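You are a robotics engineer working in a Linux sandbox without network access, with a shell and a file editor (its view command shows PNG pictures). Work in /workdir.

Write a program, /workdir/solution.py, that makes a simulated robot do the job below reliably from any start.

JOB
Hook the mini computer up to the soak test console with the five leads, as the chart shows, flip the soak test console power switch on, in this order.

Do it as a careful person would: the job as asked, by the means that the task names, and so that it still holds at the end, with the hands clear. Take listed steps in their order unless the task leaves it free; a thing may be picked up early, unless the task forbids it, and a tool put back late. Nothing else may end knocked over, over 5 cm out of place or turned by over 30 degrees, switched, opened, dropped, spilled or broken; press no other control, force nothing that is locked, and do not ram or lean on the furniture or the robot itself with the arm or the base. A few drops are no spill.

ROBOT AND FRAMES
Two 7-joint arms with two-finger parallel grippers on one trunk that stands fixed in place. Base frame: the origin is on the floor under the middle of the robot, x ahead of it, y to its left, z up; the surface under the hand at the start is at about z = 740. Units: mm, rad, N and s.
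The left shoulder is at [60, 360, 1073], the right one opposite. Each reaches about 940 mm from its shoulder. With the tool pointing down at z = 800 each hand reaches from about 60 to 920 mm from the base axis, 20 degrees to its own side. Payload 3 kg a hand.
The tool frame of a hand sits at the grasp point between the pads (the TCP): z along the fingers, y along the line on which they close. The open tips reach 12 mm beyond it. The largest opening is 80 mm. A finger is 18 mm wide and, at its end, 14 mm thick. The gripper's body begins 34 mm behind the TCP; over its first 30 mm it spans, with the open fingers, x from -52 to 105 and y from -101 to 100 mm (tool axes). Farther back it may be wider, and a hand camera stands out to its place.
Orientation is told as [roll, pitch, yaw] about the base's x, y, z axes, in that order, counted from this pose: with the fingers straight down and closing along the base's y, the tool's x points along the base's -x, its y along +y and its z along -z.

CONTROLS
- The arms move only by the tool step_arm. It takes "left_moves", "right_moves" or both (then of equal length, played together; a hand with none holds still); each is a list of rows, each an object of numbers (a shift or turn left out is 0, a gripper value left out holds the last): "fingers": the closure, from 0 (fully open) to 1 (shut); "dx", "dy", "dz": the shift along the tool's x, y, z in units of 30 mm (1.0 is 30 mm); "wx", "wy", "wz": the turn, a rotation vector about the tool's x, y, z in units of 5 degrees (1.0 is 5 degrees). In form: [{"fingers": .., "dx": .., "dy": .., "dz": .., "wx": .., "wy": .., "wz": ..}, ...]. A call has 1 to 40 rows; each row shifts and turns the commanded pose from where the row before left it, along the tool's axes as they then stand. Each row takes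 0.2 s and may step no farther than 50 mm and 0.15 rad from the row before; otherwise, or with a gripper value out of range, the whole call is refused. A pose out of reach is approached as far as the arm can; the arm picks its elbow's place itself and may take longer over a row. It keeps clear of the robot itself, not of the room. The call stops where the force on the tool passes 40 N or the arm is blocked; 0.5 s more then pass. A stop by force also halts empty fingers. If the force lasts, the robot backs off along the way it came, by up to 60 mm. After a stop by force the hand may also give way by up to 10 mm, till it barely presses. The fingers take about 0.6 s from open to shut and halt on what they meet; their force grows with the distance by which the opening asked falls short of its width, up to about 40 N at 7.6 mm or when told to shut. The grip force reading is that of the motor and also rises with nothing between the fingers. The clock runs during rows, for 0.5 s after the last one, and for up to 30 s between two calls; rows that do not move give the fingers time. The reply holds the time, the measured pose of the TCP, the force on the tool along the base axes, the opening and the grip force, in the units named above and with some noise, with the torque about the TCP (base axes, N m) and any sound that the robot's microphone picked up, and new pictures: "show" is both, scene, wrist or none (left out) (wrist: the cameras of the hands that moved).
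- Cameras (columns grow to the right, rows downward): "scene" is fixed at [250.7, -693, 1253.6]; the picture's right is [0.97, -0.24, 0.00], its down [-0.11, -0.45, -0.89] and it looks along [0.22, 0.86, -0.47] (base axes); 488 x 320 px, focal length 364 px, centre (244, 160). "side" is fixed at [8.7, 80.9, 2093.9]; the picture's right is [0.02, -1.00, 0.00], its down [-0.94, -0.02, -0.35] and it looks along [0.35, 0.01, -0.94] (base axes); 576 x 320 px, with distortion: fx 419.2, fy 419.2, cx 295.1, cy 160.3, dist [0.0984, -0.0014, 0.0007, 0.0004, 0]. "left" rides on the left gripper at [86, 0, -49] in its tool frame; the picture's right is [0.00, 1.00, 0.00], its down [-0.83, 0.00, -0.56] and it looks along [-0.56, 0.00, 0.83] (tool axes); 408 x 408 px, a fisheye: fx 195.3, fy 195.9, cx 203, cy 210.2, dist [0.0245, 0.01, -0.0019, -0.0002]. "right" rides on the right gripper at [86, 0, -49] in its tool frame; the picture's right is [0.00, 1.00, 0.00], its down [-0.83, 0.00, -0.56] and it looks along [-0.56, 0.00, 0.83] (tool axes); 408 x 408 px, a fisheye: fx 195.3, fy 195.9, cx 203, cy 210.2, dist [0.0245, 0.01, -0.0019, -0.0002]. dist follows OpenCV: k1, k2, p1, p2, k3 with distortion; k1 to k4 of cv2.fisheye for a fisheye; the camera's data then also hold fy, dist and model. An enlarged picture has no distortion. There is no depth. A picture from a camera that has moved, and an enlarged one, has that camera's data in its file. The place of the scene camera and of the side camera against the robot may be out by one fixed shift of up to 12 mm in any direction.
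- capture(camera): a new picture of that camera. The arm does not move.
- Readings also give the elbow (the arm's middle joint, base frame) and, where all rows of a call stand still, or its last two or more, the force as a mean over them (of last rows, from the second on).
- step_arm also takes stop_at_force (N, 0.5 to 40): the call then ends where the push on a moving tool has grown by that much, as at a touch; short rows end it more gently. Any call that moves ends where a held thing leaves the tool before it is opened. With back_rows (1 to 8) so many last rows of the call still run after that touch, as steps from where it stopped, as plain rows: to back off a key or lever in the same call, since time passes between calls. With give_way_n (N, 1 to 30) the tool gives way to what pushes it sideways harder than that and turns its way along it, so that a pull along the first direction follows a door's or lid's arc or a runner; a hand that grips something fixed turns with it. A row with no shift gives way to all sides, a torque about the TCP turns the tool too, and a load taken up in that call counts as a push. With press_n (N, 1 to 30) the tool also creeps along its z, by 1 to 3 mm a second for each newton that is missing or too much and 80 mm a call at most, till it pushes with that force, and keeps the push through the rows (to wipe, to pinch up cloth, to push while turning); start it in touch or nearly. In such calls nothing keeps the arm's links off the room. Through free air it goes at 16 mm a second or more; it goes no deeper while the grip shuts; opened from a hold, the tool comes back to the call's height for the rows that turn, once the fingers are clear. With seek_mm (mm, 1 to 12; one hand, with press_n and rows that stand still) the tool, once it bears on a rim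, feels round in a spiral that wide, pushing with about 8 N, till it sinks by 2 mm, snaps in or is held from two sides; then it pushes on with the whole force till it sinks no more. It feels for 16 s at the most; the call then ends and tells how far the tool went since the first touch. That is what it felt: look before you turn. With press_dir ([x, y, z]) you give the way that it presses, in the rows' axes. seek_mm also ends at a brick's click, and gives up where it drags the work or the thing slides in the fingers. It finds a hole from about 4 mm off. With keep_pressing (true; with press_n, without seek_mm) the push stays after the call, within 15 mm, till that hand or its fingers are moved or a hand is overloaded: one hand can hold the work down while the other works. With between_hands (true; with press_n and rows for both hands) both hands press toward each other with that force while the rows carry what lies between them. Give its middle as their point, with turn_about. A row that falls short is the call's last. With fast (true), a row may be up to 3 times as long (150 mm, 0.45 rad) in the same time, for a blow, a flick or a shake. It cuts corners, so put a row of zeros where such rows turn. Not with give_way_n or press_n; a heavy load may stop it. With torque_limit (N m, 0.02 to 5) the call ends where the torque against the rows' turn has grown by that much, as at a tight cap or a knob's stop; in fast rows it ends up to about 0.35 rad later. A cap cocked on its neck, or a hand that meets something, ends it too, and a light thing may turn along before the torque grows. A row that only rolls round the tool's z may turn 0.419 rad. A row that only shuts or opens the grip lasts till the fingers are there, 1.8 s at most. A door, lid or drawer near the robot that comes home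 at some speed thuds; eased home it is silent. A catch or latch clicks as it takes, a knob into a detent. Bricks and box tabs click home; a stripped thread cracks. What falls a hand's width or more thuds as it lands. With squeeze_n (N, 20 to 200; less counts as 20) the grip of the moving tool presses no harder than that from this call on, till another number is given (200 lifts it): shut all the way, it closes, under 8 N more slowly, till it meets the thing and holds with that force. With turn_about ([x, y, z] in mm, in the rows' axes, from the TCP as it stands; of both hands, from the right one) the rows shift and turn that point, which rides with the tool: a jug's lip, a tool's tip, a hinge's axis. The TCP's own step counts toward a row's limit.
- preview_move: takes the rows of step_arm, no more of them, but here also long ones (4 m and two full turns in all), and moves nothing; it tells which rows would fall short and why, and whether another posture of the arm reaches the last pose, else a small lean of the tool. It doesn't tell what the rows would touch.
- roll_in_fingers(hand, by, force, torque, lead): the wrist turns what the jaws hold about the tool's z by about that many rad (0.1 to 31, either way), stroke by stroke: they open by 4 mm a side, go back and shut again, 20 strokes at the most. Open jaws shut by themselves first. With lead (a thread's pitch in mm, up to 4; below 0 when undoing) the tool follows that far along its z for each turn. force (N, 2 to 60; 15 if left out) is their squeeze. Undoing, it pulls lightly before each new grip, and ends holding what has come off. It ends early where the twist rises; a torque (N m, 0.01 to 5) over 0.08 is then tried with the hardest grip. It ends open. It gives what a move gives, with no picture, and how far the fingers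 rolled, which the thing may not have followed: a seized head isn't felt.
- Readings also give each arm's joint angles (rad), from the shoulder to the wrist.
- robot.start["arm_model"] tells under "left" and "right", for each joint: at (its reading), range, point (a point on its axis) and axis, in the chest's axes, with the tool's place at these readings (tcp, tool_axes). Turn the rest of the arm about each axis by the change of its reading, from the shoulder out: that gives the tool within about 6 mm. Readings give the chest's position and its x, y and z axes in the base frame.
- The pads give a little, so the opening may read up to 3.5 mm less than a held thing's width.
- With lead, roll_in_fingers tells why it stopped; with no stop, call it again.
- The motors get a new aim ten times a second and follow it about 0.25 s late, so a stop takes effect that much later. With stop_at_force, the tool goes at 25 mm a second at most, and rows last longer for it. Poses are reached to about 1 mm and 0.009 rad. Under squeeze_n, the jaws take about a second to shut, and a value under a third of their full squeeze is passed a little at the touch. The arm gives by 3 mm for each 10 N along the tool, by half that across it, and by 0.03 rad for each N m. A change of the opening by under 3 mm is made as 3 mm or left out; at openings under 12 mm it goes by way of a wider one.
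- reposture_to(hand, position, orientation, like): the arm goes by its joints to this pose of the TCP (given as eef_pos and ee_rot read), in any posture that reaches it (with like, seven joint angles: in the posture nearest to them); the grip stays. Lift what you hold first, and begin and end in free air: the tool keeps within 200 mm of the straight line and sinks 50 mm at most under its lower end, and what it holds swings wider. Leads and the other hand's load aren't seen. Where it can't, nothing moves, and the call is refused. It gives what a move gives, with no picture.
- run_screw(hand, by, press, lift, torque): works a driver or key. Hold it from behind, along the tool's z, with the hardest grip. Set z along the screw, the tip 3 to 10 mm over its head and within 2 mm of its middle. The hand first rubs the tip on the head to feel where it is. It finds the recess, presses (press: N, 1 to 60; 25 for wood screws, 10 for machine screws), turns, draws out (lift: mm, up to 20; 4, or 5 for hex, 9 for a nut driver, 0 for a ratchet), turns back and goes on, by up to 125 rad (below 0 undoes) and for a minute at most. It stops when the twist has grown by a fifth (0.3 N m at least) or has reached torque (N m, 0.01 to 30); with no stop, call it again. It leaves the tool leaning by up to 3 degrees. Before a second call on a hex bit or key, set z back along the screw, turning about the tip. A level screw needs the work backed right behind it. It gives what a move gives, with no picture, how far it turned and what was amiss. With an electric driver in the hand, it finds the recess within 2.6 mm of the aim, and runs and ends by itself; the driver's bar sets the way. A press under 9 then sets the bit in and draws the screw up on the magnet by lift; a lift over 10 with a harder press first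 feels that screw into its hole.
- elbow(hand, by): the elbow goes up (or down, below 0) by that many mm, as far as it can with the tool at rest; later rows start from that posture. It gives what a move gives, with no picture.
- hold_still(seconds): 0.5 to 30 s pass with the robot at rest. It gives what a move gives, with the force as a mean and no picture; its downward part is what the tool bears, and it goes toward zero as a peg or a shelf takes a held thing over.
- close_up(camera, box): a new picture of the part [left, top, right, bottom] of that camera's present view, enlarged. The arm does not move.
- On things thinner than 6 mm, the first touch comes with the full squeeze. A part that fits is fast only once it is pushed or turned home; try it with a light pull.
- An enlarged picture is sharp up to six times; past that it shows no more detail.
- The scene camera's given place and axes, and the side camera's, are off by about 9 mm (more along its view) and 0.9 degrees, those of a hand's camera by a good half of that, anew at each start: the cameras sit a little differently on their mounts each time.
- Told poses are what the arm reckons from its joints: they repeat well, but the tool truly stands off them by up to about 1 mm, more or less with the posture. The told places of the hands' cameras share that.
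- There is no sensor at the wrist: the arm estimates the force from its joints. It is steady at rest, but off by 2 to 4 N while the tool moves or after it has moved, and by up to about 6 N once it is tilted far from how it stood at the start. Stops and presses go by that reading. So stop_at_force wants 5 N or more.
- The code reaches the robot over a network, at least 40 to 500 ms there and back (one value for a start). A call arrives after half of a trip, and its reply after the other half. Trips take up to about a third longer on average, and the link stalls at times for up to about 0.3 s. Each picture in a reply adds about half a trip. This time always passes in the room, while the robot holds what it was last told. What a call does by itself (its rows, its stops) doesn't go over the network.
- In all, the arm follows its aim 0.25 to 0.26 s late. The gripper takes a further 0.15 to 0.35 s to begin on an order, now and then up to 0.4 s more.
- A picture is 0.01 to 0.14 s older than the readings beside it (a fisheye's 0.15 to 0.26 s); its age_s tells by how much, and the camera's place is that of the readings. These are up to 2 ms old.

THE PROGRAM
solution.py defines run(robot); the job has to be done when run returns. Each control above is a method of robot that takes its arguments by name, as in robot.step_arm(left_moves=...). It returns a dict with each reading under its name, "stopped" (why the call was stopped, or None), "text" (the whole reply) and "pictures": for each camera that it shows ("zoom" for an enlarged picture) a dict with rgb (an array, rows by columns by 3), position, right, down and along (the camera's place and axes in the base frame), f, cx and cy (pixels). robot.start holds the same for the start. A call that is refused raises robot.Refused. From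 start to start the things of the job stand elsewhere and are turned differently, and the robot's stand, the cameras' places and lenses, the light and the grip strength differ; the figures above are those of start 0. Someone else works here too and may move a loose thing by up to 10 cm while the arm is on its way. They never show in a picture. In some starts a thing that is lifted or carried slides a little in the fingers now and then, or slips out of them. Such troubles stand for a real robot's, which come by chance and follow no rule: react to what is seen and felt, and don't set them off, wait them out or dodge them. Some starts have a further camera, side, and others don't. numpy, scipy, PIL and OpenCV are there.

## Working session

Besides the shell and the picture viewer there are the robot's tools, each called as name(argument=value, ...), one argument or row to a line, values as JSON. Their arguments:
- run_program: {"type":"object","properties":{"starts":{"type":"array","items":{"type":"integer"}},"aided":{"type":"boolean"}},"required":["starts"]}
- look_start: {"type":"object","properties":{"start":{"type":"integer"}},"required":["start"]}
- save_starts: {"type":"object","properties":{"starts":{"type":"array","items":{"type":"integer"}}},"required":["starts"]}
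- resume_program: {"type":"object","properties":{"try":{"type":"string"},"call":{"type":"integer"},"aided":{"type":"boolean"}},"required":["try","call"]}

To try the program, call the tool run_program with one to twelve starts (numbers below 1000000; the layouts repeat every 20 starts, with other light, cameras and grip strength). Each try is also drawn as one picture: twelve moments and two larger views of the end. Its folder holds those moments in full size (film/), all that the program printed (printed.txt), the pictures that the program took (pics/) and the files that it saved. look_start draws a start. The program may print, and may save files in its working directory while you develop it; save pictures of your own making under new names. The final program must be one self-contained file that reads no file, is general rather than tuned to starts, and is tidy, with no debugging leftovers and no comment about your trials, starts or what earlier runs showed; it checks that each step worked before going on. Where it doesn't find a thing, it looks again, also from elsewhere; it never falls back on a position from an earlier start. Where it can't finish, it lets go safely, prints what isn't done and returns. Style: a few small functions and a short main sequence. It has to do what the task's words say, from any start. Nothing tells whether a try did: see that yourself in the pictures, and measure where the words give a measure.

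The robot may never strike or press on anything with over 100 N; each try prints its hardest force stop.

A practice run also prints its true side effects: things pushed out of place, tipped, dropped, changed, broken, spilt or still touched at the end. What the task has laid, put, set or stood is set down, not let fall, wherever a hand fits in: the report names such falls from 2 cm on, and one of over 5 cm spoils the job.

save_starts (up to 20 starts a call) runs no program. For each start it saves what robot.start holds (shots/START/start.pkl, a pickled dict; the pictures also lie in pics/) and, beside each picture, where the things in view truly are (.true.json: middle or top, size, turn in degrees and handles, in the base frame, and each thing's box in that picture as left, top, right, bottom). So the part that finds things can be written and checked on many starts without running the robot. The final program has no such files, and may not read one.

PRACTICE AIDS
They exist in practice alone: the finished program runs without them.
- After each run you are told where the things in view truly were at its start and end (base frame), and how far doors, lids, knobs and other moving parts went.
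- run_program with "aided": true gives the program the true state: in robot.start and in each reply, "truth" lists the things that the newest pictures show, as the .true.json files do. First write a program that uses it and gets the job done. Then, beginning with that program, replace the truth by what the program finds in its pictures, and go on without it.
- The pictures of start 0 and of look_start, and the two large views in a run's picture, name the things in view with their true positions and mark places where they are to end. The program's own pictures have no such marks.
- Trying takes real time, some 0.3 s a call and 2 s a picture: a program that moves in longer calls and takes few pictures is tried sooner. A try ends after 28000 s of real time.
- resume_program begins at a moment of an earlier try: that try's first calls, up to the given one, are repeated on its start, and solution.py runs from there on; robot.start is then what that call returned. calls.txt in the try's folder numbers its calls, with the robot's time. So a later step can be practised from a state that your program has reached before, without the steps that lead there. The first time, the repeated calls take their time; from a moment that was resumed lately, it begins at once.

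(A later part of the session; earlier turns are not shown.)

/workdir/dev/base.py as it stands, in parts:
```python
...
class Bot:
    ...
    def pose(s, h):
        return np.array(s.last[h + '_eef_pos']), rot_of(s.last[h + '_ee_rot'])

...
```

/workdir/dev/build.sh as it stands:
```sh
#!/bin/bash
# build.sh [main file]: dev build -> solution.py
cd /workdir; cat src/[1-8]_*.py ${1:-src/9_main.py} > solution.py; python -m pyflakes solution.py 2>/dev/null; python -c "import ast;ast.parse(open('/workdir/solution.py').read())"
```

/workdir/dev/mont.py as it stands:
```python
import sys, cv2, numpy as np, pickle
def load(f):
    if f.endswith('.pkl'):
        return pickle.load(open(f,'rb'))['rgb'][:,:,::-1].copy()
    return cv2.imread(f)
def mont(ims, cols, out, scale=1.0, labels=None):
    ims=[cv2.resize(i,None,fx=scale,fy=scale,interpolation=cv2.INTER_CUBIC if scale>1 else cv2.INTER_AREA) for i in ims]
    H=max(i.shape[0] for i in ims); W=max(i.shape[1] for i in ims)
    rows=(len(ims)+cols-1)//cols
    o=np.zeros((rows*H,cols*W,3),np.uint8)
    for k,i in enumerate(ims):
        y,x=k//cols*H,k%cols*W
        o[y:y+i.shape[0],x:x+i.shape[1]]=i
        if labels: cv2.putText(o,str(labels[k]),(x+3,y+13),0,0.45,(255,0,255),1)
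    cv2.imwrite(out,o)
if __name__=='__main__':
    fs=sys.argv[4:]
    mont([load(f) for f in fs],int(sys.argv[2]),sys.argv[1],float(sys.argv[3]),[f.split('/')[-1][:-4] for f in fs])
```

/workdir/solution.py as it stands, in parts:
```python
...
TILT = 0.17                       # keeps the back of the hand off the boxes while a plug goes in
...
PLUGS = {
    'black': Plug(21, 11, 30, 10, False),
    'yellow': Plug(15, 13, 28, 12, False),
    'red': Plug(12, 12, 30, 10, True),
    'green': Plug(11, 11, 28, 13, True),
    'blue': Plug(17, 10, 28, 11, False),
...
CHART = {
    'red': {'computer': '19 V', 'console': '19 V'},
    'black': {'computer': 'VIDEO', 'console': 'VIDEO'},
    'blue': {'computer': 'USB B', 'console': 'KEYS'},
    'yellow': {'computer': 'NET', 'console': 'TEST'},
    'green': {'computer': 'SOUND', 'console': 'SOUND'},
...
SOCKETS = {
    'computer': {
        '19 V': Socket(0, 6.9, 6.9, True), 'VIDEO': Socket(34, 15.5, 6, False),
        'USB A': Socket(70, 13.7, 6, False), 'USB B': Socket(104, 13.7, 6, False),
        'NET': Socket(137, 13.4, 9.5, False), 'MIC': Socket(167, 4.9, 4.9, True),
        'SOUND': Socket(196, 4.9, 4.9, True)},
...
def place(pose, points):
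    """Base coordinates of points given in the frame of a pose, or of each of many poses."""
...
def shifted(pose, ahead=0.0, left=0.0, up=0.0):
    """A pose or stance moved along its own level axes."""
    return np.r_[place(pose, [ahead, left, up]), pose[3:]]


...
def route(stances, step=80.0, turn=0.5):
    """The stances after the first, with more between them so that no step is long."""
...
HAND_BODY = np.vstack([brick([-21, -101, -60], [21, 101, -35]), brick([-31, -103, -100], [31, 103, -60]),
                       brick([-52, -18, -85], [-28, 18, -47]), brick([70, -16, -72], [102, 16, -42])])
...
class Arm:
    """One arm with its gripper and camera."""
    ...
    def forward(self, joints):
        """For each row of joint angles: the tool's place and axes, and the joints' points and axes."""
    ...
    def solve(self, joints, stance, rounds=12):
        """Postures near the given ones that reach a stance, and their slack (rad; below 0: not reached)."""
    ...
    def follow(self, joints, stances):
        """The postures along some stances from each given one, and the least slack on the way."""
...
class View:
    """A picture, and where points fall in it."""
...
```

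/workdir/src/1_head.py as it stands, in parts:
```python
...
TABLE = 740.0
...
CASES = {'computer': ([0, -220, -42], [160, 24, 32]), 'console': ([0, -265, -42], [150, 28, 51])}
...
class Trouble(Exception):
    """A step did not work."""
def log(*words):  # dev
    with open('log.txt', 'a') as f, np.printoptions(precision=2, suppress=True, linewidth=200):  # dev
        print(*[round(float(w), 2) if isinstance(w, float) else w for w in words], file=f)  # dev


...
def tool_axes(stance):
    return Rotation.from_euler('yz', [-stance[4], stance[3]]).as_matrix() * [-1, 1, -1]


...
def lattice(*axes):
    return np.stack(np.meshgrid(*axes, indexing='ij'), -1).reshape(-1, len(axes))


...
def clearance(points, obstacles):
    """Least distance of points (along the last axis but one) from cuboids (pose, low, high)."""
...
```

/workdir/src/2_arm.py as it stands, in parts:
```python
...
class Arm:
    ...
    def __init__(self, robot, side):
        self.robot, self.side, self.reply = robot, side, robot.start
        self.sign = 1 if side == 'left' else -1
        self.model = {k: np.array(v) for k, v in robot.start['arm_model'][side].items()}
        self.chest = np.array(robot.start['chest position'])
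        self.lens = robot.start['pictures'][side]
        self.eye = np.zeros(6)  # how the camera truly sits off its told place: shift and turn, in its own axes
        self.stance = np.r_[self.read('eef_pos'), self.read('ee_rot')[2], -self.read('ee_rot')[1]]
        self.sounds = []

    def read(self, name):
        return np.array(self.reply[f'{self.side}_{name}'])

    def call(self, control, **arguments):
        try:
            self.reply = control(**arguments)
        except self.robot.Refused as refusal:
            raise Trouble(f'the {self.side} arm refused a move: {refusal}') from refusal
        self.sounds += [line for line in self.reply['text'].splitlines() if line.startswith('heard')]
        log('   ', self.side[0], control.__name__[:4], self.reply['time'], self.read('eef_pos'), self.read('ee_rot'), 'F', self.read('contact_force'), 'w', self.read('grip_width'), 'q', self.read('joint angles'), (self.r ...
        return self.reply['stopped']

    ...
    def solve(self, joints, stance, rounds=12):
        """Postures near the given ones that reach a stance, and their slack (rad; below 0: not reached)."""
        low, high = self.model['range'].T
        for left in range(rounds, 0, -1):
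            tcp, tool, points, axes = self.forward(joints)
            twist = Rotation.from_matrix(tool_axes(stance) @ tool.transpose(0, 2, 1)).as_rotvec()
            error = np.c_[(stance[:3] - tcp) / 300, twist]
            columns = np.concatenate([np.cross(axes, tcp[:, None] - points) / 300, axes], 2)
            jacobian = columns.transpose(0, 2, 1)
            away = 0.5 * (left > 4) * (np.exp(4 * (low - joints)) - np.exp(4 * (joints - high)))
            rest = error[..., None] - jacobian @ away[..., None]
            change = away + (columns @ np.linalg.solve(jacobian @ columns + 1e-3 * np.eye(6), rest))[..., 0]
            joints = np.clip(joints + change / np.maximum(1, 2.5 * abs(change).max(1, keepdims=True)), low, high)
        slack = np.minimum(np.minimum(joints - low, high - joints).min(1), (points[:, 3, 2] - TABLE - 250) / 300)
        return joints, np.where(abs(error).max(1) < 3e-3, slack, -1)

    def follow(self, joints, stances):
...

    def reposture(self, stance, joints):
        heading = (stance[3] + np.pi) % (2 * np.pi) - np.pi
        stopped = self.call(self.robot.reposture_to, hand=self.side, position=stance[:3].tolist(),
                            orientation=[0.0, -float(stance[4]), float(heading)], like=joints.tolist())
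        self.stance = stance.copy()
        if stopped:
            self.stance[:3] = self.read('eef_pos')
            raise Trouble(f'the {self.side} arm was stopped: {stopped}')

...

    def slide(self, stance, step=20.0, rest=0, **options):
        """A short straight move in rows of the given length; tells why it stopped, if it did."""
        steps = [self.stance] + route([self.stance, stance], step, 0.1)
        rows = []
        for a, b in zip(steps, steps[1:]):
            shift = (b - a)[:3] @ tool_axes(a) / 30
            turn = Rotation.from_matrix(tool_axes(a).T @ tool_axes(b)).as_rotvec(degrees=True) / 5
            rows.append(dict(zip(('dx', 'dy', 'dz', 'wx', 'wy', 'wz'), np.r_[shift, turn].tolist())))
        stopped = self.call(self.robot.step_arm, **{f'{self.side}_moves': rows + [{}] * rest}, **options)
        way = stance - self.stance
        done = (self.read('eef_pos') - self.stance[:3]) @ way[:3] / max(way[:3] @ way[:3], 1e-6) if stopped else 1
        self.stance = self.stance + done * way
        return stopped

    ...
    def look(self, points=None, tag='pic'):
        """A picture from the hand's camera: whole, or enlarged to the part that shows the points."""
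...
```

```bash
cd /workdir; cat > dev/t_probe.py <<'E'
import sys; sys.path.insert(0,'/workdir'); sys.path.insert(0,'/workdir/dev')
from solution import *
import types
np.set_printoptions(precision=2,suppress=True,linewidth=200)
R=types.SimpleNamespace(start=pickle.load(open('shots/4/start.pkl','rb')))
A=Arm(R,'left')
out=pickle.load(open('runs/011_start4/probe.pkl','rb'))
def feat(Q):
    tcp,tool,pts,ax=A.forward(np.atleast_2d(Q))
    hand=tcp[:,None]+HAND_BODY@tool.transpose(0,2,1)
    col=np.linalg.norm(hand[...,:2]-[60,360],axis=-1).min(1)
    w=np.linalg.norm(pts[:,5]-pts[:,0],axis=-1); wr=np.linalg.norm(pts[:,5,:2]-[60,360],axis=-1)
    fl=np.stack([tcp-tool[:,:,2]*d for d in (100,150,207,260)],1)
    f=np.linalg.norm(fl[...,:2]-[60,360],axis=-1).min(1)
    return np.array([col.min(),w.min(),wr.min(),f.min(),np.atleast_2d(Q)[:,3].max()*100]).round()
rows=[]
for r in out:
    if r['r']=='ok': rows.append(('ok',feat(np.linspace(r['now'],r['got'],20)),feat(r['got'])))
    prev=r['now']
    if r['r'] not in('ok','stopped'): print('direct',feat(np.linspace(r['now'],r['q'],20)),feat(r['q']))
    if r['r']=='stopped': print('STOPPED',r)
    for q,res,got in r['steps']:
        if res=='ok': rows.append(('oks',feat(np.linspace(prev,got,5)),feat(got)))
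        else: print('   step',feat(np.linspace(prev,q,5)),feat(q),q,res[:30])
        prev=got
for k in range(4):
    print(k); 
    for r in sorted(rows,key=lambda r:r[2][k])[:5]: print('  ',r)
for st in ([342.63,286.74,842.,-1.57,0],[355.49,323.32,842.,-1.57,0],[396.81,213.12,882.,-0.5,0.3]):
    Q,s=A.solve(np.random.default_rng(0).uniform(*A.model['range'].T,(80,7)),np.array(st),40)
    for k in np.argsort(-s)[:3]: print(st,Q[k],round(s[k],2),feat(Q[k]))
E
python dev/t_probe.py
```

```text
direct [112. 237. 230. 177. 296.] [112. 237. 230. 177. 296.]
   step [251. 271. 270. 321. 286.] [251. 271. 270. 321. 286.] [-1.66 -0.18  1.41  2.86 -1.    0.22  1.4 ] it found no way there; nothing
direct [153. 307. 306. 222. 275.] [153. 307. 306. 222. 275.]
   step [333. 329. 327. 312. 267.] [333. 329. 327. 312. 267.] [-1.66  0.12 -2.25  2.67  1.23 -0.3  -2.27] it found no way there; nothing
direct [127. 294. 293. 228. 279.] [127. 294. 293. 228. 279.]
direct [149. 225. 224. 245. 300.] [202. 225. 224. 272. 300.]
   step [195. 257. 255. 256. 290.] [198. 257. 255. 261. 290.] [ 0.97 -0.04 -1.    2.9  -1.54  0.04  0.08] it found no way there; nothing
direct [162. 235. 233. 232. 297.] [205. 235. 233. 278. 297.]
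   step [209. 249. 248. 276. 293.] [209. 249. 248. 291. 293.] [ 1.64 -0.33 -1.25  2.93 -1.29  0.52 -3.08] it found no way there; nothing
direct [132. 262. 262. 187. 288.] [132. 264. 263. 187. 288.]
   step [132. 264. 263. 187. 288.] [132. 264. 263. 187. 288.] [-1.21 -0.18  1.43  2.88 -2.56 -0.17 -3.17] it found no way there; nothing
direct [107. 273. 271. 209. 285.] [212. 281. 278. 315. 283.]
   step [107. 273. 271. 209. 285.] [168. 275. 274. 228. 285.] [-1.73 -0.11  1.54  2.85 -2.11 -0.02 -2.82] it found no way there; nothing
direct [121. 229. 215. 180. 299.] [121. 229. 215. 180. 299.]
   step [121. 229. 215. 180. 299.] [121. 229. 215. 180. 299.] [-1.11 -0.25  2.16  2.99  2.18  0.05 -0.88] it found no way there; nothing
STOPPED {'st': array([357.68, 378.28, 797.54,   0.37,   0.17]), 'now': array([ 1.31,  0.33, -1.67,  2.85, -2.49, -0.3 , -2.68]), 'q': array([-1.39, -0.76,  1.89,  2.9 ,  1.81,  0.59, -0.81]), 'slack': np.float64(0.13903160996355712), 'r': 'stopped', 'got': array([ 1.09,  0.26, -1.35,  2.84, -2.1 , -0.25, -2.51]), 'steps': []}
0
   ('ok', array([ 89., 261., 257., 191., 289.]), array([ 89., 261., 257., 191., 289.]))
   ('ok', array([105., 266., 265., 199., 287.]), array([105., 266., 265., 199., 287.]))
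   ('ok', array([105., 292., 288., 210., 279.]), array([105., 292., 290., 210., 279.]))
   ('ok', array([107., 273., 271., 209., 285.]), array([107., 273., 271., 209., 285.]))
   ('ok', array([103., 292., 286., 210., 279.]), array([107., 292., 286., 216., 279.]))
1
   ('ok', array([191., 226., 216., 282., 300.]), array([191., 226., 216., 282., 300.]))
   ('ok', array([185., 237., 236., 293., 296.]), array([185., 237., 236., 293., 296.]))
   ('oks', array([153., 240., 234., 199., 295.]), array([153., 240., 234., 199., 295.]))
   ('ok', array([124., 242., 236., 227., 295.]), array([223., 242., 236., 295., 295.]))
   ('oks', array([181., 249., 246., 217., 292.]), array([181., 249., 246., 217., 292.]))
2
   ('ok', array([191., 226., 216., 282., 300.]), array([191., 226., 216., 282., 300.]))
   ('oks', array([153., 240., 234., 199., 295.]), array([153., 240., 234., 199., 295.]))
   ('ok', array([124., 242., 236., 227., 295.]), array([223., 242., 236., 295., 295.]))
   ('ok', array([185., 237., 236., 293., 296.]), array([185., 237., 236., 293., 296.]))
   ('oks', array([181., 249., 246., 217., 292.]), array([181., 249., 246., 217., 292.]))
3
   ('ok', array([124., 259., 251., 189., 289.]), array([124., 259., 251., 189., 289.]))
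   ('ok', array([ 89., 261., 257., 191., 289.]), array([ 89., 261., 257., 191., 289.]))
   ('oks', array([143., 264., 264., 191., 288.]), array([143., 266., 266., 191., 287.]))
   ('ok', array([121., 240., 234., 191., 295.]), array([121., 264., 255., 191., 288.]))
   ('ok', array([132., 266., 266., 191., 287.]), array([132., 272., 272., 193., 286.]))
[342.63, 286.74, 842.0, -1.57, 0] [ 1.39 -1.37 -1.64  2.92 -1.59  1.36 -0.4 ] 0.11 [185. 249. 248. 292. 292.]
[342.63, 286.74, 842.0, -1.57, 0] [ 1.39 -1.38 -1.64  2.92 -1.6   1.37 -0.4 ] 0.11 [185. 249. 248. 292. 292.]
[342.63, 286.74, 842.0, -1.57, 0] [ 1.4  -1.13 -1.6   2.93 -1.5   1.13 -0.41] 0.11 [185. 249. 248. 292. 293.]
[355.49, 323.32, 842.0, -1.57, 0] [ 1.29 -1.27 -1.62  2.91 -1.55  1.26 -0.53] 0.13 [193. 255. 254. 298. 291.]
[355.49, 323.32, 842.0, -1.57, 0] [ 1.29 -1.26 -1.62  2.91 -1.55  1.26 -0.53] 0.13 [193. 255. 254. 298. 291.]
[355.49, 323.32, 842.0, -1.57, 0] [ 1.29 -1.22 -1.62  2.91 -1.53  1.22 -0.53] 0.13 [193. 255. 254. 298. 291.]
[396.81, 213.12, 882.0, -0.5, 0.3] [ 2.32 -0.26 -1.69  2.59  2.21 -0.35 -2.2 ] 0.22 [248. 357. 356. 291. 259.]
[396.81, 213.12, 882.0, -0.5, 0.3] [ 2.31 -0.26 -1.68  2.59  2.2  -0.35 -2.19] 0.22 [248. 356. 356. 291. 259.]
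[396.81, 213.12, 882.0, -0.5, 0.3] [ 2.31 -0.26 -1.68  2.59  2.2  -0.35 -2.19] 0.22 [248. 356. 356. 291. 259.]
```

```bash
cd /workdir
cat > dev/t_fam.py <<'E'
import sys; sys.path.insert(0,'/workdir'); sys.path.insert(0,'/workdir/dev')
from solution import *
import types,json,time
np.set_printoptions(precision=2,suppress=True,linewidth=200)
res={'left':[],'right':[]}
for s in [0,2,3,4,7,8,10,12,13,16]:
    R=types.SimpleNamespace(start=pickle.load(open(f'shots/{s}/start.pkl','rb')))
    T={}
    for c in ['side','scene','left','right']:
        for t in json.load(open(f'shots/{s}/pics/000_{c}.true.json'))['things']: T[(t['name'],tuple(t['centre']))]=t
    for side,name,spot in (('left','computer',spot_computer),('right','console',spot_console)):
        A=Arm(R,side); pose=spot(View(A.lens,A.eye))[0]
        full=A.model['range'].copy()
        for col in PLUGS:
            pl=sorted([t for t in T.values() if t['name'].startswith(col) and 'plug' in t['name']],key=lambda t:-A.sign*t['centre'][1])[0]
            h=(np.radians(pl['yaw'])+np.pi/2+np.pi)%(2*np.pi)-np.pi
            c=np.array(pl['centre'][:2]); c[0]=min(c[0],pose[0]-110)
            g=shifted(np.r_[c,755,h,TILT],-7)
            ins=np.r_[place(pose,[-20,-SOCKETS[name][CHART[col][name]].along,10]),pose[3],TILT]
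            path=[shifted(g,up=55),g,shifted(g,up=55),shifted(ins,-45,up=25),shifted(ins,-25),ins,shifted(ins,up=45)]
            o=[]
            for mode in range(3):
                r=full.copy()
                if mode:
                    r[0]=[-2.3,2.3]; r[2]=[-2.3,2.3]; r[4]=np.sort(A.sign*np.array([-1.2,2.86])*(1 if mode==1 else -1))
                A.model['range']=r
                Q,sl=A.solve(np.random.default_rng(0).uniform(*r.T,(40,7)),path[0],40)
                P,s2=A.follow(Q,route(path)); sl=np.minimum(sl,s2); k=np.argmax(sl)
                o.append((sl[k],Q[k],P[k][-2]))
            res[side].append((s,col,g,o))
for side in res:
    for m in range(3): print(side,m,np.sort([r[3][m][0] for r in res[side]])[[0,1,2,4,8,15,25,40]])
    for r in sorted(res[side],key=lambda r:r[3][1][0])[:5]: print(r[0],r[1],r[2],round(r[3][1][0],2),r[3][1][1],r[3][1][2],'|',round(r[3][0][0],2),r[3][0][1])
E
time python dev/t_fam.py
```

```text
left 0 [-1.    0.06  0.07  0.09  0.13  0.17  0.21  0.36]
left 1 [-1.   -1.   -1.   -1.    0.07  0.17  0.22  0.3 ]
left 2 [-1.   -1.    0.    0.03  0.06  0.1   0.12  0.27]
0 blue [290.63 356.01 755.     1.52   0.17] -1.0 [ 2.3  -1.73 -2.3   0.1  -1.2   3.12 -1.43] [ 2.3  -1.73 -2.3   0.1  -1.2   3.12 -2.43] | 0.14 [ 1.19  0.38 -1.2   2.76 -2.46 -0.3  -2.26]
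2 green [297.   377.   755.     1.57   0.17] -1.0 [ 2.3  -1.73 -2.3   0.1  -1.2   3.12 -1.47] [ 2.3  -1.73 -2.3   0.1  -1.2   3.12 -2.95] | -1.0 [ 2.86 -1.73 -2.78  0.1   1.15  3.12  2.08]
7 blue [281.63 365.01 755.     1.52   0.17] -1.0 [ 2.3  -1.73 -2.3   0.1  -1.2   3.12 -1.46] [ 2.3  -1.73 -2.3   0.1  -1.2   3.12 -2.46] | 0.18 [ 1.23  0.38 -1.3   2.81 -2.36 -0.29 -2.43]
8 blue [263.12 393.   755.     1.59   0.17] -1.0 [ 2.3  -1.73 -2.3   0.1  -1.2   3.12 -1.52] [ 2.3  -1.73 -2.3   0.1  -1.2   3.12 -2.49] | 0.16 [ 1.11  0.32 -1.28  2.84 -2.51 -0.23 -2.33]
12 green [287.27 319.04 755.     1.47   0.17] -1.0 [ 2.3  -1.73 -2.3   0.1  -0.01  3.12  0.85] [ 2.3  -1.73 -2.3   0.1  -1.2   3.12 -2.45] | 0.11 [ 1.34  0.41 -1.19  2.74 -2.44 -0.33 -2.17]
right 0 [0.09 0.1  0.15 0.18 0.25 0.32 0.38 0.5 ]
right 1 [-1.    0.01  0.02  0.03  0.07  0.12  0.21  0.29]
right 2 [0.07 0.09 0.16 0.2  0.26 0.29 0.32 0.34]
10 blue [ 302.51 -197.02  755.     -1.5     0.17] -1.0 [2.3  0.82 1.47 0.1  1.2  3.12 2.08] [2.3  0.42 2.3  0.1  1.2  3.12 2.08] | 0.17 [-0.69 -0.81  1.78  2.87  1.28  0.74  1.36]
2 blue [ 280.   -219.    755.     -1.57    0.17] 0.01 [ 1.56  0.5  -1.04  2.59 -2.48 -0.47 -1.63] [ 1.02  0.68 -0.61  2.   -2.51 -0.48 -3.15] | 0.09 [-0.56 -0.96  1.76  2.95  1.41  0.9   1.38]
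12 red [ 262.34 -120.13  755.     -1.76    0.17] 0.02 [-0.61 -0.6   1.8   2.8   1.03  0.66  1.98] [-1.39 -0.99  2.21  1.92  1.04  0.69  0.26] | 0.26 [-0.48 -1.07  1.76  2.76  1.35  1.07  1.81]
0 blue [ 264.37 -104.01  755.     -1.62    0.17] 0.03 [-0.63 -0.58  1.84  2.77  0.97  0.62  1.91] [-1.42 -0.72  2.26  2.33  1.12  0.43 -0.05] | 0.31 [-0.5  -1.02  1.78  2.73  1.31  1.    1.72]
12 black [325.16 -57.34 755.    -1.88   0.17] 0.03 [-0.86 -0.81  1.9   2.52  1.06  0.87  2.04] [-1.39 -1.05  2.2   1.81  1.02  0.75  0.33] | 0.15 [-0.75 -1.19  1.79  2.49  1.32  1.19  1.92]
real	0m17.169s
user	0m17.195s
sys	0m0.168s
```

```bash
cd /workdir; cat > dev/t_probe.py <<'E'
import sys; sys.path.insert(0,'/workdir'); sys.path.insert(0,'/workdir/dev')
from solution import *
import types
np.set_printoptions(precision=2,suppress=True,linewidth=200)
R=types.SimpleNamespace(start=pickle.load(open('shots/4/start.pkl','rb')))
A=Arm(R,'left')
out=pickle.load(open('runs/011_start4/probe.pkl','rb'))
OK=[];BAD=[]
for r in out:
    if r['r']=='ok': OK.append(r['got'][None])
    if r['r']=='stopped': BAD.append(r['got'][None])
    prev=r['now']
    for q,res,got in r['steps']:
        if res=='ok': OK.append(got[None])
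        else: BAD.append(np.linspace(prev,q,6)[1:])
        prev=got
BAD+=[np.array([q]) for q in ([ 1.39,-1.37,-1.64,2.92,-1.59,1.36,-0.4 ],[1.29,-1.27,-1.62,2.91,-1.55,1.26,-0.53])]
def feat(Q,off,half,t1):
    tcp,tool,pts,ax=A.forward(Q)
    sh=pts[:,0,None]+np.linspace(-half,half,5)[:,None]*ax[:,1,None]
    b=pts[:,5,None]+off*ax[:,5,None]+np.linspace(0,t1,5)[:,None]*ax[:,4,None]
    return np.linalg.norm(sh[:,:,None]-b[:,None],axis=-1).min()
for off in (-60,-85,60,85):
  for half in (0,60):
    for t1 in (0,120):
        print(off,half,t1,np.sort([feat(q,off,half,t1) for q in OK])[:6].round(),np.array([feat(q,off,half,t1) for q in BAD]).round())
E
python dev/t_probe.py
```

```text
-60 0 0 [196. 197. 208. 209. 210. 214.] [227. 373. 203. 197. 238. 230. 278. 232. 196. 200.]
-60 0 120 [177. 177. 183. 184. 185. 189.] [203. 347. 178. 174. 215. 205. 265. 206. 173. 175.]
-60 60 0 [156. 157. 162. 165. 173. 173.] [169. 321. 158. 147. 185. 173. 226. 173. 140. 143.]
-60 60 120 [136. 138. 138. 140. 147. 148.] [144. 300. 134. 123. 165. 149. 213. 149. 115. 117.]
-85 0 0 [184. 186. 187. 188. 189. 193.] [211. 393. 181. 177. 230. 214. 299. 215. 175. 178.]
-85 0 120 [158. 159. 161. 162. 164. 168.] [185. 368. 153. 151. 207. 187. 287. 188. 148. 150.]
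-85 60 0 [143. 145. 149. 152. 154. 156.] [154. 340. 139. 131. 182. 158. 246. 157. 120. 123.]
-85 60 120 [114. 115. 122. 123. 127. 129.] [127. 319. 110. 103. 161. 132. 234. 130.  90.  92.]
60 0 0 [195. 200. 206. 206. 209. 210.] [316. 280. 314. 303. 299. 317. 187. 326. 307. 310.]
60 0 120 [173. 178. 181. 185. 185. 186.] [298. 243. 298. 289. 282. 299. 167. 309. 292. 295.]
60 60 0 [144. 145. 148. 152. 154. 157.] [258. 239. 265. 246. 239. 257. 146. 270. 248. 251.]
60 60 120 [119. 123. 123. 128. 129. 133.] [242. 208. 251. 233. 224. 242. 124. 255. 234. 237.]
85 0 0 [178. 182. 185. 190. 190. 192.] [334. 260. 337. 327. 316. 336. 173. 348. 331. 334.]
85 0 120 [155. 157. 158. 163. 163. 164.] [317. 221. 323. 313. 300. 320. 151. 331. 317. 320.]
85 60 0 [127. 129. 133. 135. 136. 138.] [277. 222. 288. 269. 256. 277. 135. 292. 271. 274.]
85 60 120 [ 99.  99. 106. 107. 109. 109.] [263. 189. 276. 257. 242. 263. 111. 278. 259. 262.]
```

```bash
cd /workdir; python - <<'E'
p='src/2_arm.py'; s=open(p).read()
s=s.replace('''        slack = np.minimum(np.minimum(joints - low, high - joints).min(1), (points[:, 3, 2] - TABLE - 250) / 300)
        return joints, np.where(abs(error).max(1) < 3e-3, slack, -1)
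''','''        return joints, np.where(abs(error).max(1) < 3e-3, self.slack(joints), -1)

    def slack(self, joints):
        """How far postures keep from the joints' limits, the elbow from the table and the arm from itself."""
        tcp, tool, points, axes = self.forward(joints)
        low, high = self.model['range'].T
        shoulder = points[:, :1] + np.linspace(-60, 60, 3)[:, None] * axes[:, 1:2]
        forearm = points[:, 5:6] - 85 * axes[:, 5:6] + self.sign * np.linspace(0, 120, 4)[:, None] * axes[:, 4:5]
        fold = np.linalg.norm(shoulder[:, :, None] - forearm[:, None], axis=-1).min((1, 2))
        flange = np.linalg.norm((tcp - 150 * tool[:, :, 2] - points[:, 0])[:, :2], axis=1)
        return np.min([*(joints - low).T, *(high - joints).T, (points[:, 3, 2] - TABLE - 250) / 300,
                       (fold - 130) / 150, (flange - 185) / 100], axis=0)
''')
open(p,'w').write(s)
s=open('dev/t_fam.py').read()
a=s.index("            g=shifted"); b=s.index("            res[side]")
s=s[:a]+'''            o=[]
            for tilt in (0.17,0.05,-0.1) if side=='left' else (0.17,0.22,0.14):
                g=shifted(np.r_[c,755,h,tilt],-7)
                ins=np.r_[place(pose,[-20,-SOCKETS[name][CHART[col][name]].along,10]),pose[3],tilt]
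                path=[shifted(g,up=55),g,shifted(g,up=55),shifted(ins,-45,up=25),shifted(ins,-25),ins,shifted(ins,up=45)]
                Q,sl=A.solve(np.random.default_rng(0).uniform(*full.T,(60,7)),path[0],40)
                P,s2=A.follow(Q,route(path)); sl=np.minimum(sl,s2); k=np.argmax(sl)
                o.append((sl[k],Q[k],P[k][-2]))
'''+s[b:]
open('dev/t_fam.py','w').write(s)
E
dev/build.sh; python dev/t_fam.py; python - <<'E'
import pickle,numpy as np
m=pickle.load(open('/workdir/shots/0/start.pkl','rb'))['arm_model']
print(np.round(m['left']['axis'],2)[4:6],np.round(m['right']['axis'],2)[4:6])
E
```

```text
left 0 [-1.    0.06  0.07  0.08  0.13  0.16  0.22  0.37]
left 1 [-1.   -1.   -1.   -1.    0.05  0.17  0.21  0.35]
left 2 [-1.   -1.   -1.   -1.    0.04  0.17  0.2   0.32]
0 blue [290.63 356.01 755.     1.52  -0.1 ] -1.0 [ 2.86 -1.73 -2.68  0.1   1.31  3.12  2.08] [ 2.86 -1.73 -2.21  0.1  -1.39  2.52 -1.67] | 0.14 [ 1.19  0.38 -1.2   2.76 -2.46 -0.3  -2.26]
2 green [297.   377.   755.     1.57  -0.1 ] -1.0 [ 2.86 -1.73 -2.7   0.1   1.28  3.12  2.08] [ 2.86 -1.73 -2.25  0.1  -1.42  2.69 -1.55] | -1.0 [ 2.86 -1.73 -2.78  0.1   1.15  3.12  2.08]
7 blue [281.63 365.01 755.     1.52  -0.1 ] -1.0 [ 2.86 -1.73 -2.64  0.1   1.36  3.12  2.08] [ 2.86 -1.73 -2.22  0.1  -1.41  2.52 -1.73] | 0.15 [ 1.18  0.36 -1.22  2.79 -2.48 -0.27 -2.28]
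8 blue [263.12 393.   755.     1.59  -0.1 ] -1.0 [ 2.86 -1.73 -2.53  0.1   1.47  3.12  2.08] [ 2.86 -1.73 -2.25  0.1  -1.42  2.55 -1.68] | 0.07 [-1.98 -0.34  1.77  2.87 -2.36 -0.24 -2.51]
12 green [287.27 319.04 755.     1.47  -0.1 ] -1.0 [ 2.86 -1.73 -2.65  0.1   1.34  3.12  2.08] [ 2.86 -1.73 -2.31  0.1  -1.37  2.64 -1.49] | 0.11 [ 1.34  0.41 -1.19  2.74 -2.44 -0.33 -2.17]
right 0 [-0.13 -0.07  0.01  0.03  0.07  0.17  0.33  0.5 ]
right 1 [-0.09  0.02  0.02  0.07  0.12  0.21  0.35  0.49]
right 2 [-0.32 -0.15 -0.09  0.03  0.05  0.16  0.32  0.51]
10 blue [ 302.51 -197.02  755.     -1.5     0.14] -0.09 [-0.84 -0.27  1.71  2.96  0.37  0.33  1.99] [-1.27 -0.86  2.13  2.35  1.36  0.52 -0.19] | -0.13 [ 2.39  0.57 -1.35  2.9   1.08  0.53  1.48]
13 red [ 368.31 -272.21  755.     -1.33    0.14] 0.02 [ 1.84  0.33 -1.24  2.92  0.5   0.22  1.43] [ 1.51  0.58 -0.67  2.4   0.91  0.22  0.06] | 0.02 [ 1.78  0.26 -1.23  2.93  0.46  0.2   1.42]
16 blue [ 314.27 -197.04  755.     -1.47    0.14] 0.02 [ 1.54  0.61 -0.99  2.43 -2.52 -0.55 -1.63] [ 1.11  0.71 -0.66  1.98 -2.47 -0.46 -3.11] | -0.07 [ 2.29  0.48 -1.33  2.89  0.95  0.44  1.5 ]
13 yellow [ 370.   -303.    755.     -1.57    0.14] 0.06 [ 1.2   0.62 -1.04  2.44 -2.47 -0.51 -1.94] [ 1.06  0.64 -0.63  2.08 -2.48 -0.4  -3.18] | 0.03 [ 1.13  0.57 -1.    2.45 -2.45 -0.49 -2.  ]
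2 blue [ 280.   -219.    755.     -1.57    0.14] 0.07 [ 1.6   0.55 -1.04  2.56 -2.51 -0.5  -1.56] [ 1.06  0.66 -0.63  2.04 -2.48 -0.42 -3.17] | 0.01 [ 1.56  0.5  -1.03  2.59 -2.48 -0.47 -1.63]
[[-0.91  0.02  0.42]
 [ 0.02  1.   -0.  ]] [[ 0.84  0.37 -0.4 ]
 [-0.4   0.91 -0.  ]]
```

```bash
cd /workdir; python - <<'E'
s=open('dev/t_fam.py').read()
a=s.index("            o=[]"); b=s.index("            res[side]")
s=s[:a]+'''            o=[]
            for R0,tilt in ((330,.17),(370,.17),(370,.25)):
                g=shifted(np.r_[c,755,h,tilt],-7)
                r=g[:2]-A.model['point'][0][:2]; n=np.linalg.norm(r)
                hov=shifted(g,up=58); hov[:2]+=r/n*np.clip(R0-n,0,90)
                ins=np.r_[place(pose,[-20,-SOCKETS[name][CHART[col][name]].along,10]),pose[3],tilt]
                path=[hov,shifted(g,up=18),g,shifted(g,up=18),hov,shifted(ins,-30,up=25),shifted(ins,-25),ins,shifted(ins,up=30)]
                Q,sl=A.solve(np.random.default_rng(0).uniform(*full.T,(60,7)),path[0],40)
                P,s2=A.follow(Q,route(path)); sl=np.minimum(sl,s2); k=np.argmax(sl)
                o.append((sl[k],Q[k],A.slack(np.vstack([Q[k],P[k]]))))
'''+s[b:]
s=s.replace(",'|',round(r[3][0][0],2),r[3][0][1])",")")
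open('dev/t_fam.py','w').write(s)
E
python dev/t_fam.py
```

```text
left 0 [0.04 0.07 0.07 0.08 0.13 0.21 0.24 0.37]
left 1 [0.04 0.07 0.07 0.08 0.13 0.23 0.27 0.4 ]
left 2 [0.06 0.06 0.08 0.09 0.13 0.23 0.28 0.4 ]
13 blue [257.61 262.03 755.     1.66   0.25] 0.04 [-0.89 -0.77  1.79  2.82  1.2   0.71  1.41] [0.21 0.12 0.04 0.09 0.04 0.12 0.22 0.27 0.32 0.38 0.44 0.49 0.55 0.51]
16 blue [269.73 262.04 755.     1.68   0.25] 0.07 [-0.94 -0.8   1.8   2.79  1.2   0.74  1.4 ] [0.25 0.15 0.07 0.11 0.07 0.15 0.25 0.28 0.32 0.36 0.41 0.46 0.53 0.49]
10 blue [272.49 263.02 755.     1.64   0.25] 0.07 [-0.96 -0.77  1.8   2.79  1.19  0.7   1.37] [0.25 0.15 0.07 0.11 0.07 0.15 0.25 0.25 0.27 0.29 0.33 0.38 0.45 0.41]
2 green [297.   377.   755.     1.57   0.25] 0.08 [-1.65 -0.35  1.91  2.89  0.75  0.24  1.11] [0.15 0.09 0.09 0.13 0.08 0.13 0.22 0.25 0.32 0.43 0.56 0.6  0.66 0.63]
12 green [287.27 319.04 755.     1.47   0.25] 0.08 [ 1.14  0.57 -1.02  2.45 -2.45 -0.49 -2.11] [0.09 0.21 0.28 0.29 0.25 0.2  0.08 0.13 0.17 0.2  0.25 0.21 0.14]
right 0 [-0.17 -0.02  0.02  0.04  0.11  0.16  0.33  0.5 ]
right 1 [-0.17 -0.02  0.02  0.12  0.15  0.24  0.33  0.5 ]
right 2 [-0.32 -0.14  0.02  0.1   0.18  0.28  0.37  0.46]
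2 blue [ 280.   -219.    755.     -1.57    0.25] -0.17 [-0.86 -0.98  1.8   2.69  1.28  0.9   1.38] [ 0.21 -0.   -0.17 -0.07 -0.17 -0.    0.21  0.28  0.34  0.42  0.51  0.56  0.62  0.59]
10 blue [ 302.51 -197.02  755.     -1.5     0.25] -0.02 [-0.9  -0.97  1.82  2.64  1.25  0.89  1.35] [ 0.3   0.13 -0.02  0.07 -0.02  0.13  0.31  0.39  0.48  0.54  0.6   0.65  0.71  0.68]
13 green [ 272.61 -280.03  755.     -1.66    0.25] 0.02 [ 1.26  0.58 -0.96  2.41 -2.5  -0.55 -1.69] [0.03 0.15 0.3  0.32 0.29 0.14 0.02 0.07 0.11 0.16 0.19 0.24 0.2  0.14]
16 blue [ 314.27 -197.04  755.     -1.47    0.25] 0.04 [ 1.71  0.25 -0.99  2.75  0.21  0.35  1.98] [0.1  0.08 0.14 0.04 0.33 0.4  0.44 0.5  0.55 0.62 0.58]
13 yellow [ 370.   -303.    755.     -1.57    0.25] 0.12 [ 1.09  0.18 -0.83  2.78 -0.1   0.28  1.94] [0.14 0.15 0.21 0.12 0.31 0.32 0.34 0.37 0.42 0.48 0.55 0.51]
```

```bash
cd /workdir; python - <<'E'
p='src/2_arm.py'; s=open(p).read()
a=s.index("    def reposture("); b=s.index("    def slide(")
s=s[:a]+'''    def reposture(self, position, axes, joints):
        stopped = self.call(self.robot.reposture_to, hand=self.side, position=position.tolist(), like=joints.tolist(),
                            orientation=Rotation.from_matrix(axes * [-1, 1, -1]).as_euler('xyz').tolist())
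        if stopped:
            self.stance = self.measured()
            raise Trouble(f'the {self.side} arm was stopped: {stopped}')

    def measured(self):
        return np.r_[self.read('eef_pos'), self.read('ee_rot')[2], -self.read('ee_rot')[1]]

    def travel(self, *stances):
        """Go through stances on straight lines, keeping the joints off their limits."""
        for stance in route([self.stance, *stances]):
            path, slack = self.follow(self.read('joint angles')[None], [stance])
            if slack[0] < -0.1:
                raise Trouble(f'the {self.side} arm cannot go this way from its posture')
            self.reposture(stance[:3], tool_axes(stance), path[0, 0])
            self.stance = stance

    def postures(self, stance, *later):
        """Postures for a stance that also serve for later ones: roomy and near ones first, with their slack."""
        now = self.read('joint angles')
        seeds = np.random.default_rng(0).uniform(*self.model['range'].T, (90, 7))
        seeds[:20] = now + 0.2 * (seeds[:20] - now)
        joints, slack = self.solve(seeds, stance, 40)
        if later:
            slack = np.minimum(slack, self.follow(joints, route([stance, *later]))[1])
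        order = np.argsort(0.03 * np.linalg.norm(joints - now, axis=1) - np.minimum(slack, 0.3))
        order = order[slack[order] > 0.02]
        return joints[order], slack[order]

    def room(self, joints, obstacles):
        """For each posture, how far the hand and the wrist keep from the obstacles."""
        tcp, tool, points, _ = self.forward(joints)
        hand = tcp[:, None] + np.vstack([HAND_BODY[::3], [[0, 54, 12], [0, -54, 12]]]) @ tool.transpose(0, 2, 1)
        return np.minimum(clearance(hand, obstacles), clearance(points[:, 3:], obstacles) - 100)

    def swing(self, obstacles, stance, *later):
        """Go to a stance by the joints, if need be on a detour, into a posture that also serves for later ones."""
        now, chance = self.read('joint angles'), np.random.default_rng(0)
        goals = self.postures(stance, *later)[0][:8]
        for attempt in range(200 * bool(len(goals))):
            goal = goals[attempt % len(goals)]
            via = (now + goal) / 2 + (attempt >= len(goals)) * chance.normal(0, 0.2 + attempt / 400, 7)
            count = int(abs([via - now, goal - via][0]).max() + abs(goal - via).max()) + 1
            path = np.vstack([np.linspace(now, via, 6 * count, endpoint=False), np.linspace(via, goal, 6 * count + 1)])
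            room, slack = self.room(path, obstacles), self.slack(path)
            ramp = 4.0 * np.arange(len(path))
            if (room > np.min([room[0] - 3 + ramp, room[-1] - 3 + ramp[::-1], 40 + 0 * ramp], 0)).all() \\
                    and slack.min() > min(slack[0] - 0.01, 0):
                log('  swing', stance, 'attempt', attempt, 'dist', np.linalg.norm(goal - now), 'slack', slack[-1])  # dev
                between = path[6:-1:6] if count > 1 or attempt >= len(goals) else path[:0]
                for joints in between:
                    tcp, tool = self.forward(joints[None])[:2]
                    self.reposture(tcp[0], tool[0], joints)
                self.reposture(stance[:3], tool_axes(stance), goal)
                self.stance = stance.copy()
                return
        raise Trouble(f'the {self.side} arm finds no clear way')

'''+s[b:]
s=s.replace("count = int(abs([via - now, goal - via][0]).max() + abs(goal - via).max()) + 1","count = int(max(abs(via - now).max(), abs(goal - via).max()) / 0.7) + 1")
s=s.replace("        self.stance = np.r_[self.read('eef_pos'), self.read('ee_rot')[2], -self.read('ee_rot')[1]]\n        self.sounds","        self.stance = self.measured()\n        self.sounds")
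s=s.replace("control.__name__[:4]","('repo' if 'like' in arguments else 'hold' if 'seconds' in arguments else 'step')")
open(p,'w').write(s)
E
cat > dev/m_cal.py <<'E'
def run(robot):
    try:
        collect(robot)
    except Trouble as t:
        print(t)


def collect(robot):
    arms = {'computer': Arm(robot, 'left'), 'console': Arm(robot, 'right')}
    poses = {}
    for name, spot in (('computer', spot_computer), ('console', spot_console)):
        poses[name], score = spot(View(arms[name].lens, arms[name].eye))
        log(name, poses[name], score)
    obstacles = [(poses[n], *map(np.array, CASES[n])) for n in poses] + [(np.zeros(4), np.full(3, -2000), np.array([2000, 2000, TABLE]))]
    obstacles.append((poses['console'], np.array([200, -600, 0]), np.array([500, 700, 330])))
    for arm in arms.values():
        arm.swing(obstacles, np.array([430, 560 * arm.sign, 1050, 0.4 * arm.sign, 0]))
    for name, arm in arms.items():
        pose = poses[name]
        arm.swing(obstacles, np.r_[place(pose, [-70, -100, 240]), 0, -0.25])
        arm.look(place(pose, lattice([-290, 20], [130, -330], [-40])), 'survey')
        arm.look(None, 'whole')
        row = place(pose, lattice([0], [25, -220], [-20, 20]))
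        for back, left, up, head, tilt in ((60, -95, 150, 0, 0.0), (70, -95, 85, 0, 0.25)):
            arm.swing(obstacles, np.r_[place(pose, [-back, left, up]), head, tilt])
            arm.look(row, 'panel')
        arm.swing(obstacles, np.r_[place(pose, [-80, -100, 70]), -arm.sign * np.pi / 2, -0.1])
        arm.look(arm.stance[:3] + lattice([-9, 9], [-62, 62], [-6, 12]) @ tool_axes(arm.stance).T, 'pads')
        arm.swing(obstacles, np.array([430, 560 * arm.sign, 1050, 0.4 * arm.sign, 0]))
E
dev/build.sh dev/m_cal.py
```

```text
(no output)
```

run_program(
  starts=[7],
  aided=true,
)

```text
start 7: the program ran to its end; ended at 49 s after 41 calls; force stops 0; side effects: none; picture: runs/012_start7/film.png
truly, at the start (base frame, mm): red power lead middle [381.0, 174.0, 743.0]; red power plug middle [395.0, 409.0, 746.0], turned -7.0 degrees; red power plug middle [368.0, -62.0, 746.0], turned 178.0 degrees; black video lead middle [430.0, 169.0, 743.0]; black video plug middle [440.0, 405.0, 745.0], turned -3.0 degrees; black video plug middle [416.0, -66.0, 745.0], turned 177.0 degrees; blue usb lead middle [270.0, 135.0, 742.0]; blue usb plug middle [282.0, 372.0, 745.0], turned -3.0 degrees; blue usb plug middle [258.0, -103.0, 745.0], turned 177.0 degrees; yellow network lead middle [450.0, 74.0, 743.0]; yellow network plug middle [463.0, 305.0, 746.0], turned -15.0 degrees; yellow network plug middle [483.0, -158.0, 747.0], turned -172.0 degrees; green sound lead middle [393.0, 266.0, 743.0]; green sound plug middle [424.0, 500.0, 745.0], turned -3.0 degrees; green sound plug middle [387.0, 33.0, 746.0], turned -167.0 degrees; soak test console power switch middle [504.0, -59.0, 839.0], turned to -0.0 degrees (shut 0.0, open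 26.0)
truly, at the end (base frame, mm): red power lead middle [381.0, 174.0, 743.0]; red power plug middle [395.0, 409.0, 746.0], turned -7.0 degrees; red power plug middle [368.0, -62.0, 746.0], turned 178.0 degrees; black video lead middle [430.0, 169.0, 743.0]; black video plug middle [440.0, 405.0, 745.0], turned -3.0 degrees; black video plug middle [416.0, -66.0, 745.0], turned 177.0 degrees; blue usb lead middle [270.0, 135.0, 742.0]; blue usb plug middle [282.0, 372.0, 745.0], turned -3.0 degrees; blue usb plug middle [258.0, -103.0, 745.0], turned 177.0 degrees; yellow network lead middle [450.0, 74.0, 743.0]; yellow network plug middle [463.0, 305.0, 746.0], turned -15.0 degrees; yellow network plug middle [483.0, -158.0, 747.0], turned -172.0 degrees; green sound lead middle [393.0, 266.0, 743.0]; green sound plug middle [424.0, 500.0, 745.0], turned -3.0 degrees; green sound plug middle [387.0, 33.0, 746.0], turned -167.0 degrees; soak test console power switch middle [504.0, -59.0, 839.0], turned to -0.0 degrees (shut 0.0, open 26.0)
truly, parts that move: soak test console power switch turns from 0 (shut) to 26 (open) degrees: -0 at the start, -0 to -0 on the way, -0 at the end
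```

```bash
cd /workdir; grep -v 'hold' runs/012_start7/log.txt | grep -A1 swing | grep -v '^--' | cut -c1-150 | head -30; python dev/mont.py v/a.png 5 0.8 runs/012_start7/0*.pkl
```

```text
  swing [ 430.   560.  1050.     0.4    0. ] attempt 0 dist 0.65 slack 0.53
    l repo 1.8 [ 430.1  559.7 1049.6] [-0.   0.   0.4] F [ 1.4 -1.4 -0.6] w 80.0 q [-0.23 -0.37 -0.25  2.51 -0.1   1.   -0.01]  
  swing [ 430.  -560.  1050.    -0.4    0. ] attempt 3 dist 1.29 slack 0.53
    r repo 4.0 [ 429.6 -560.6 1050.2] [ 0.  -0.  -0.4] F [0.1 0.2 0.8] w 80.0 q [ 0.04 -0.41 -0.51  2.51 -0.23  1.01  0.09]  
  swing [ 402.63  286.14 1022.      0.     -0.25] attempt 0 dist 0.58 slack 0.46
    l repo 6.2 [ 403.1  287.1 1021.9] [ 0.    0.25 -0.  ] F [-0.3 -2.4 -1.6] w 80.0 q [ 0.1  -0.4   0.08  2.58  0.08  1.21  0.13]  
  swing [412.68 291.04 932.     0.     0.  ] attempt 0 dist 2.09 slack 0.29
    l repo 12.2 [412.5 290.4 931.8] [0. 0. 0.] F [-0.2 -1.  -0.3] w 80.0 q [-1.   -0.97  1.3   2.74  1.07  1.12 -0.57]  
  swing [402.68 291.14 867.     0.     0.25] attempt 0 dist 2.8 slack 0.25
    l repo 14.8 [483.5 237.3 973.1] [-0.22 -0.41 -0.16] F [-0.6 -0.6 -1.8] w 80.0 q [-0.85 -0.65  1.18  2.69  1.39  0.73 -0.94]  
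  swing [392.63 286.24 852.    -1.57  -0.1 ] attempt 0 dist 2.1 slack 0.24
    l repo 22.5 [392.2 286.7 851.6] [-0.    0.1  -1.57] F [1.1 0.5 0.1] w 80.0 q [-1.06 -0.69  1.59  2.81  1.08  0.7  -2.04]  
  swing [ 430.   560.  1050.     0.4    0. ] attempt 0 dist 1.76 slack 0.58
    l repo 26.4 [ 429.7  560.6 1050.3] [-0.   0.   0.4] F [ 0.1 -0.1 -1.6] w 80.0 q [-1.65 -0.74  1.03  2.46  0.67  1.21 -0.63]  
  swing [ 409.     36.   1022.      0.     -0.25] attempt 0 dist 1.35 slack 0.97
    r repo 28.3 [ 407.2   37.2 1021.5] [-0.01  0.25  0.  ] F [-0.9  0.3  0.4] w 80.0 q [0.61 0.09 0.19 2.06 0.17 1.18 0.72]  
  swing [419.  41. 932.   0.   0.] attempt 0 dist 0.56 slack 0.79
    r repo 32.2 [418.3  41.3 931.7] [-0.  0.  0.] F [ 1.3 -1.8 -0.2] w 80.0 q [ 0.66  0.17  0.18  2.25 -0.05  0.73  0.88]  
  swing [409.    41.   867.     0.     0.25] attempt 0 dist 0.8 slack 0.67
    r repo 34.9 [409.2  40.9 867.3] [-0.   -0.25 -0.  ] F [ 0.6 -1.8  2.7] w 80.0 q [ 0.8   0.26  0.05  2.37 -0.54  0.4   1.33]  
  swing [399.    36.   852.     1.57  -0.1 ] attempt 10 dist 1.89 slack 0.78
    r repo 37.7 [371.3 124.7 865.9] [ 0.12 -0.18  0.38] F [ 0.2 -2.7  1. ] w 80.0 q [ 0.71  0.36  0.26  2.27 -0.29  0.31  0.83]  
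  swing [ 430.  -560.  1050.    -0.4    0. ] attempt 11 dist 1.36 slack 0.53
    r repo 44.1 [399.1  14.5 904.5] [-0.08  0.11  1.59] F [ 0.  -0.2  1.1] w 80.0 q [ 0.4   0.17  0.45  2.34 -0.33  0.7  -0.48]  
```

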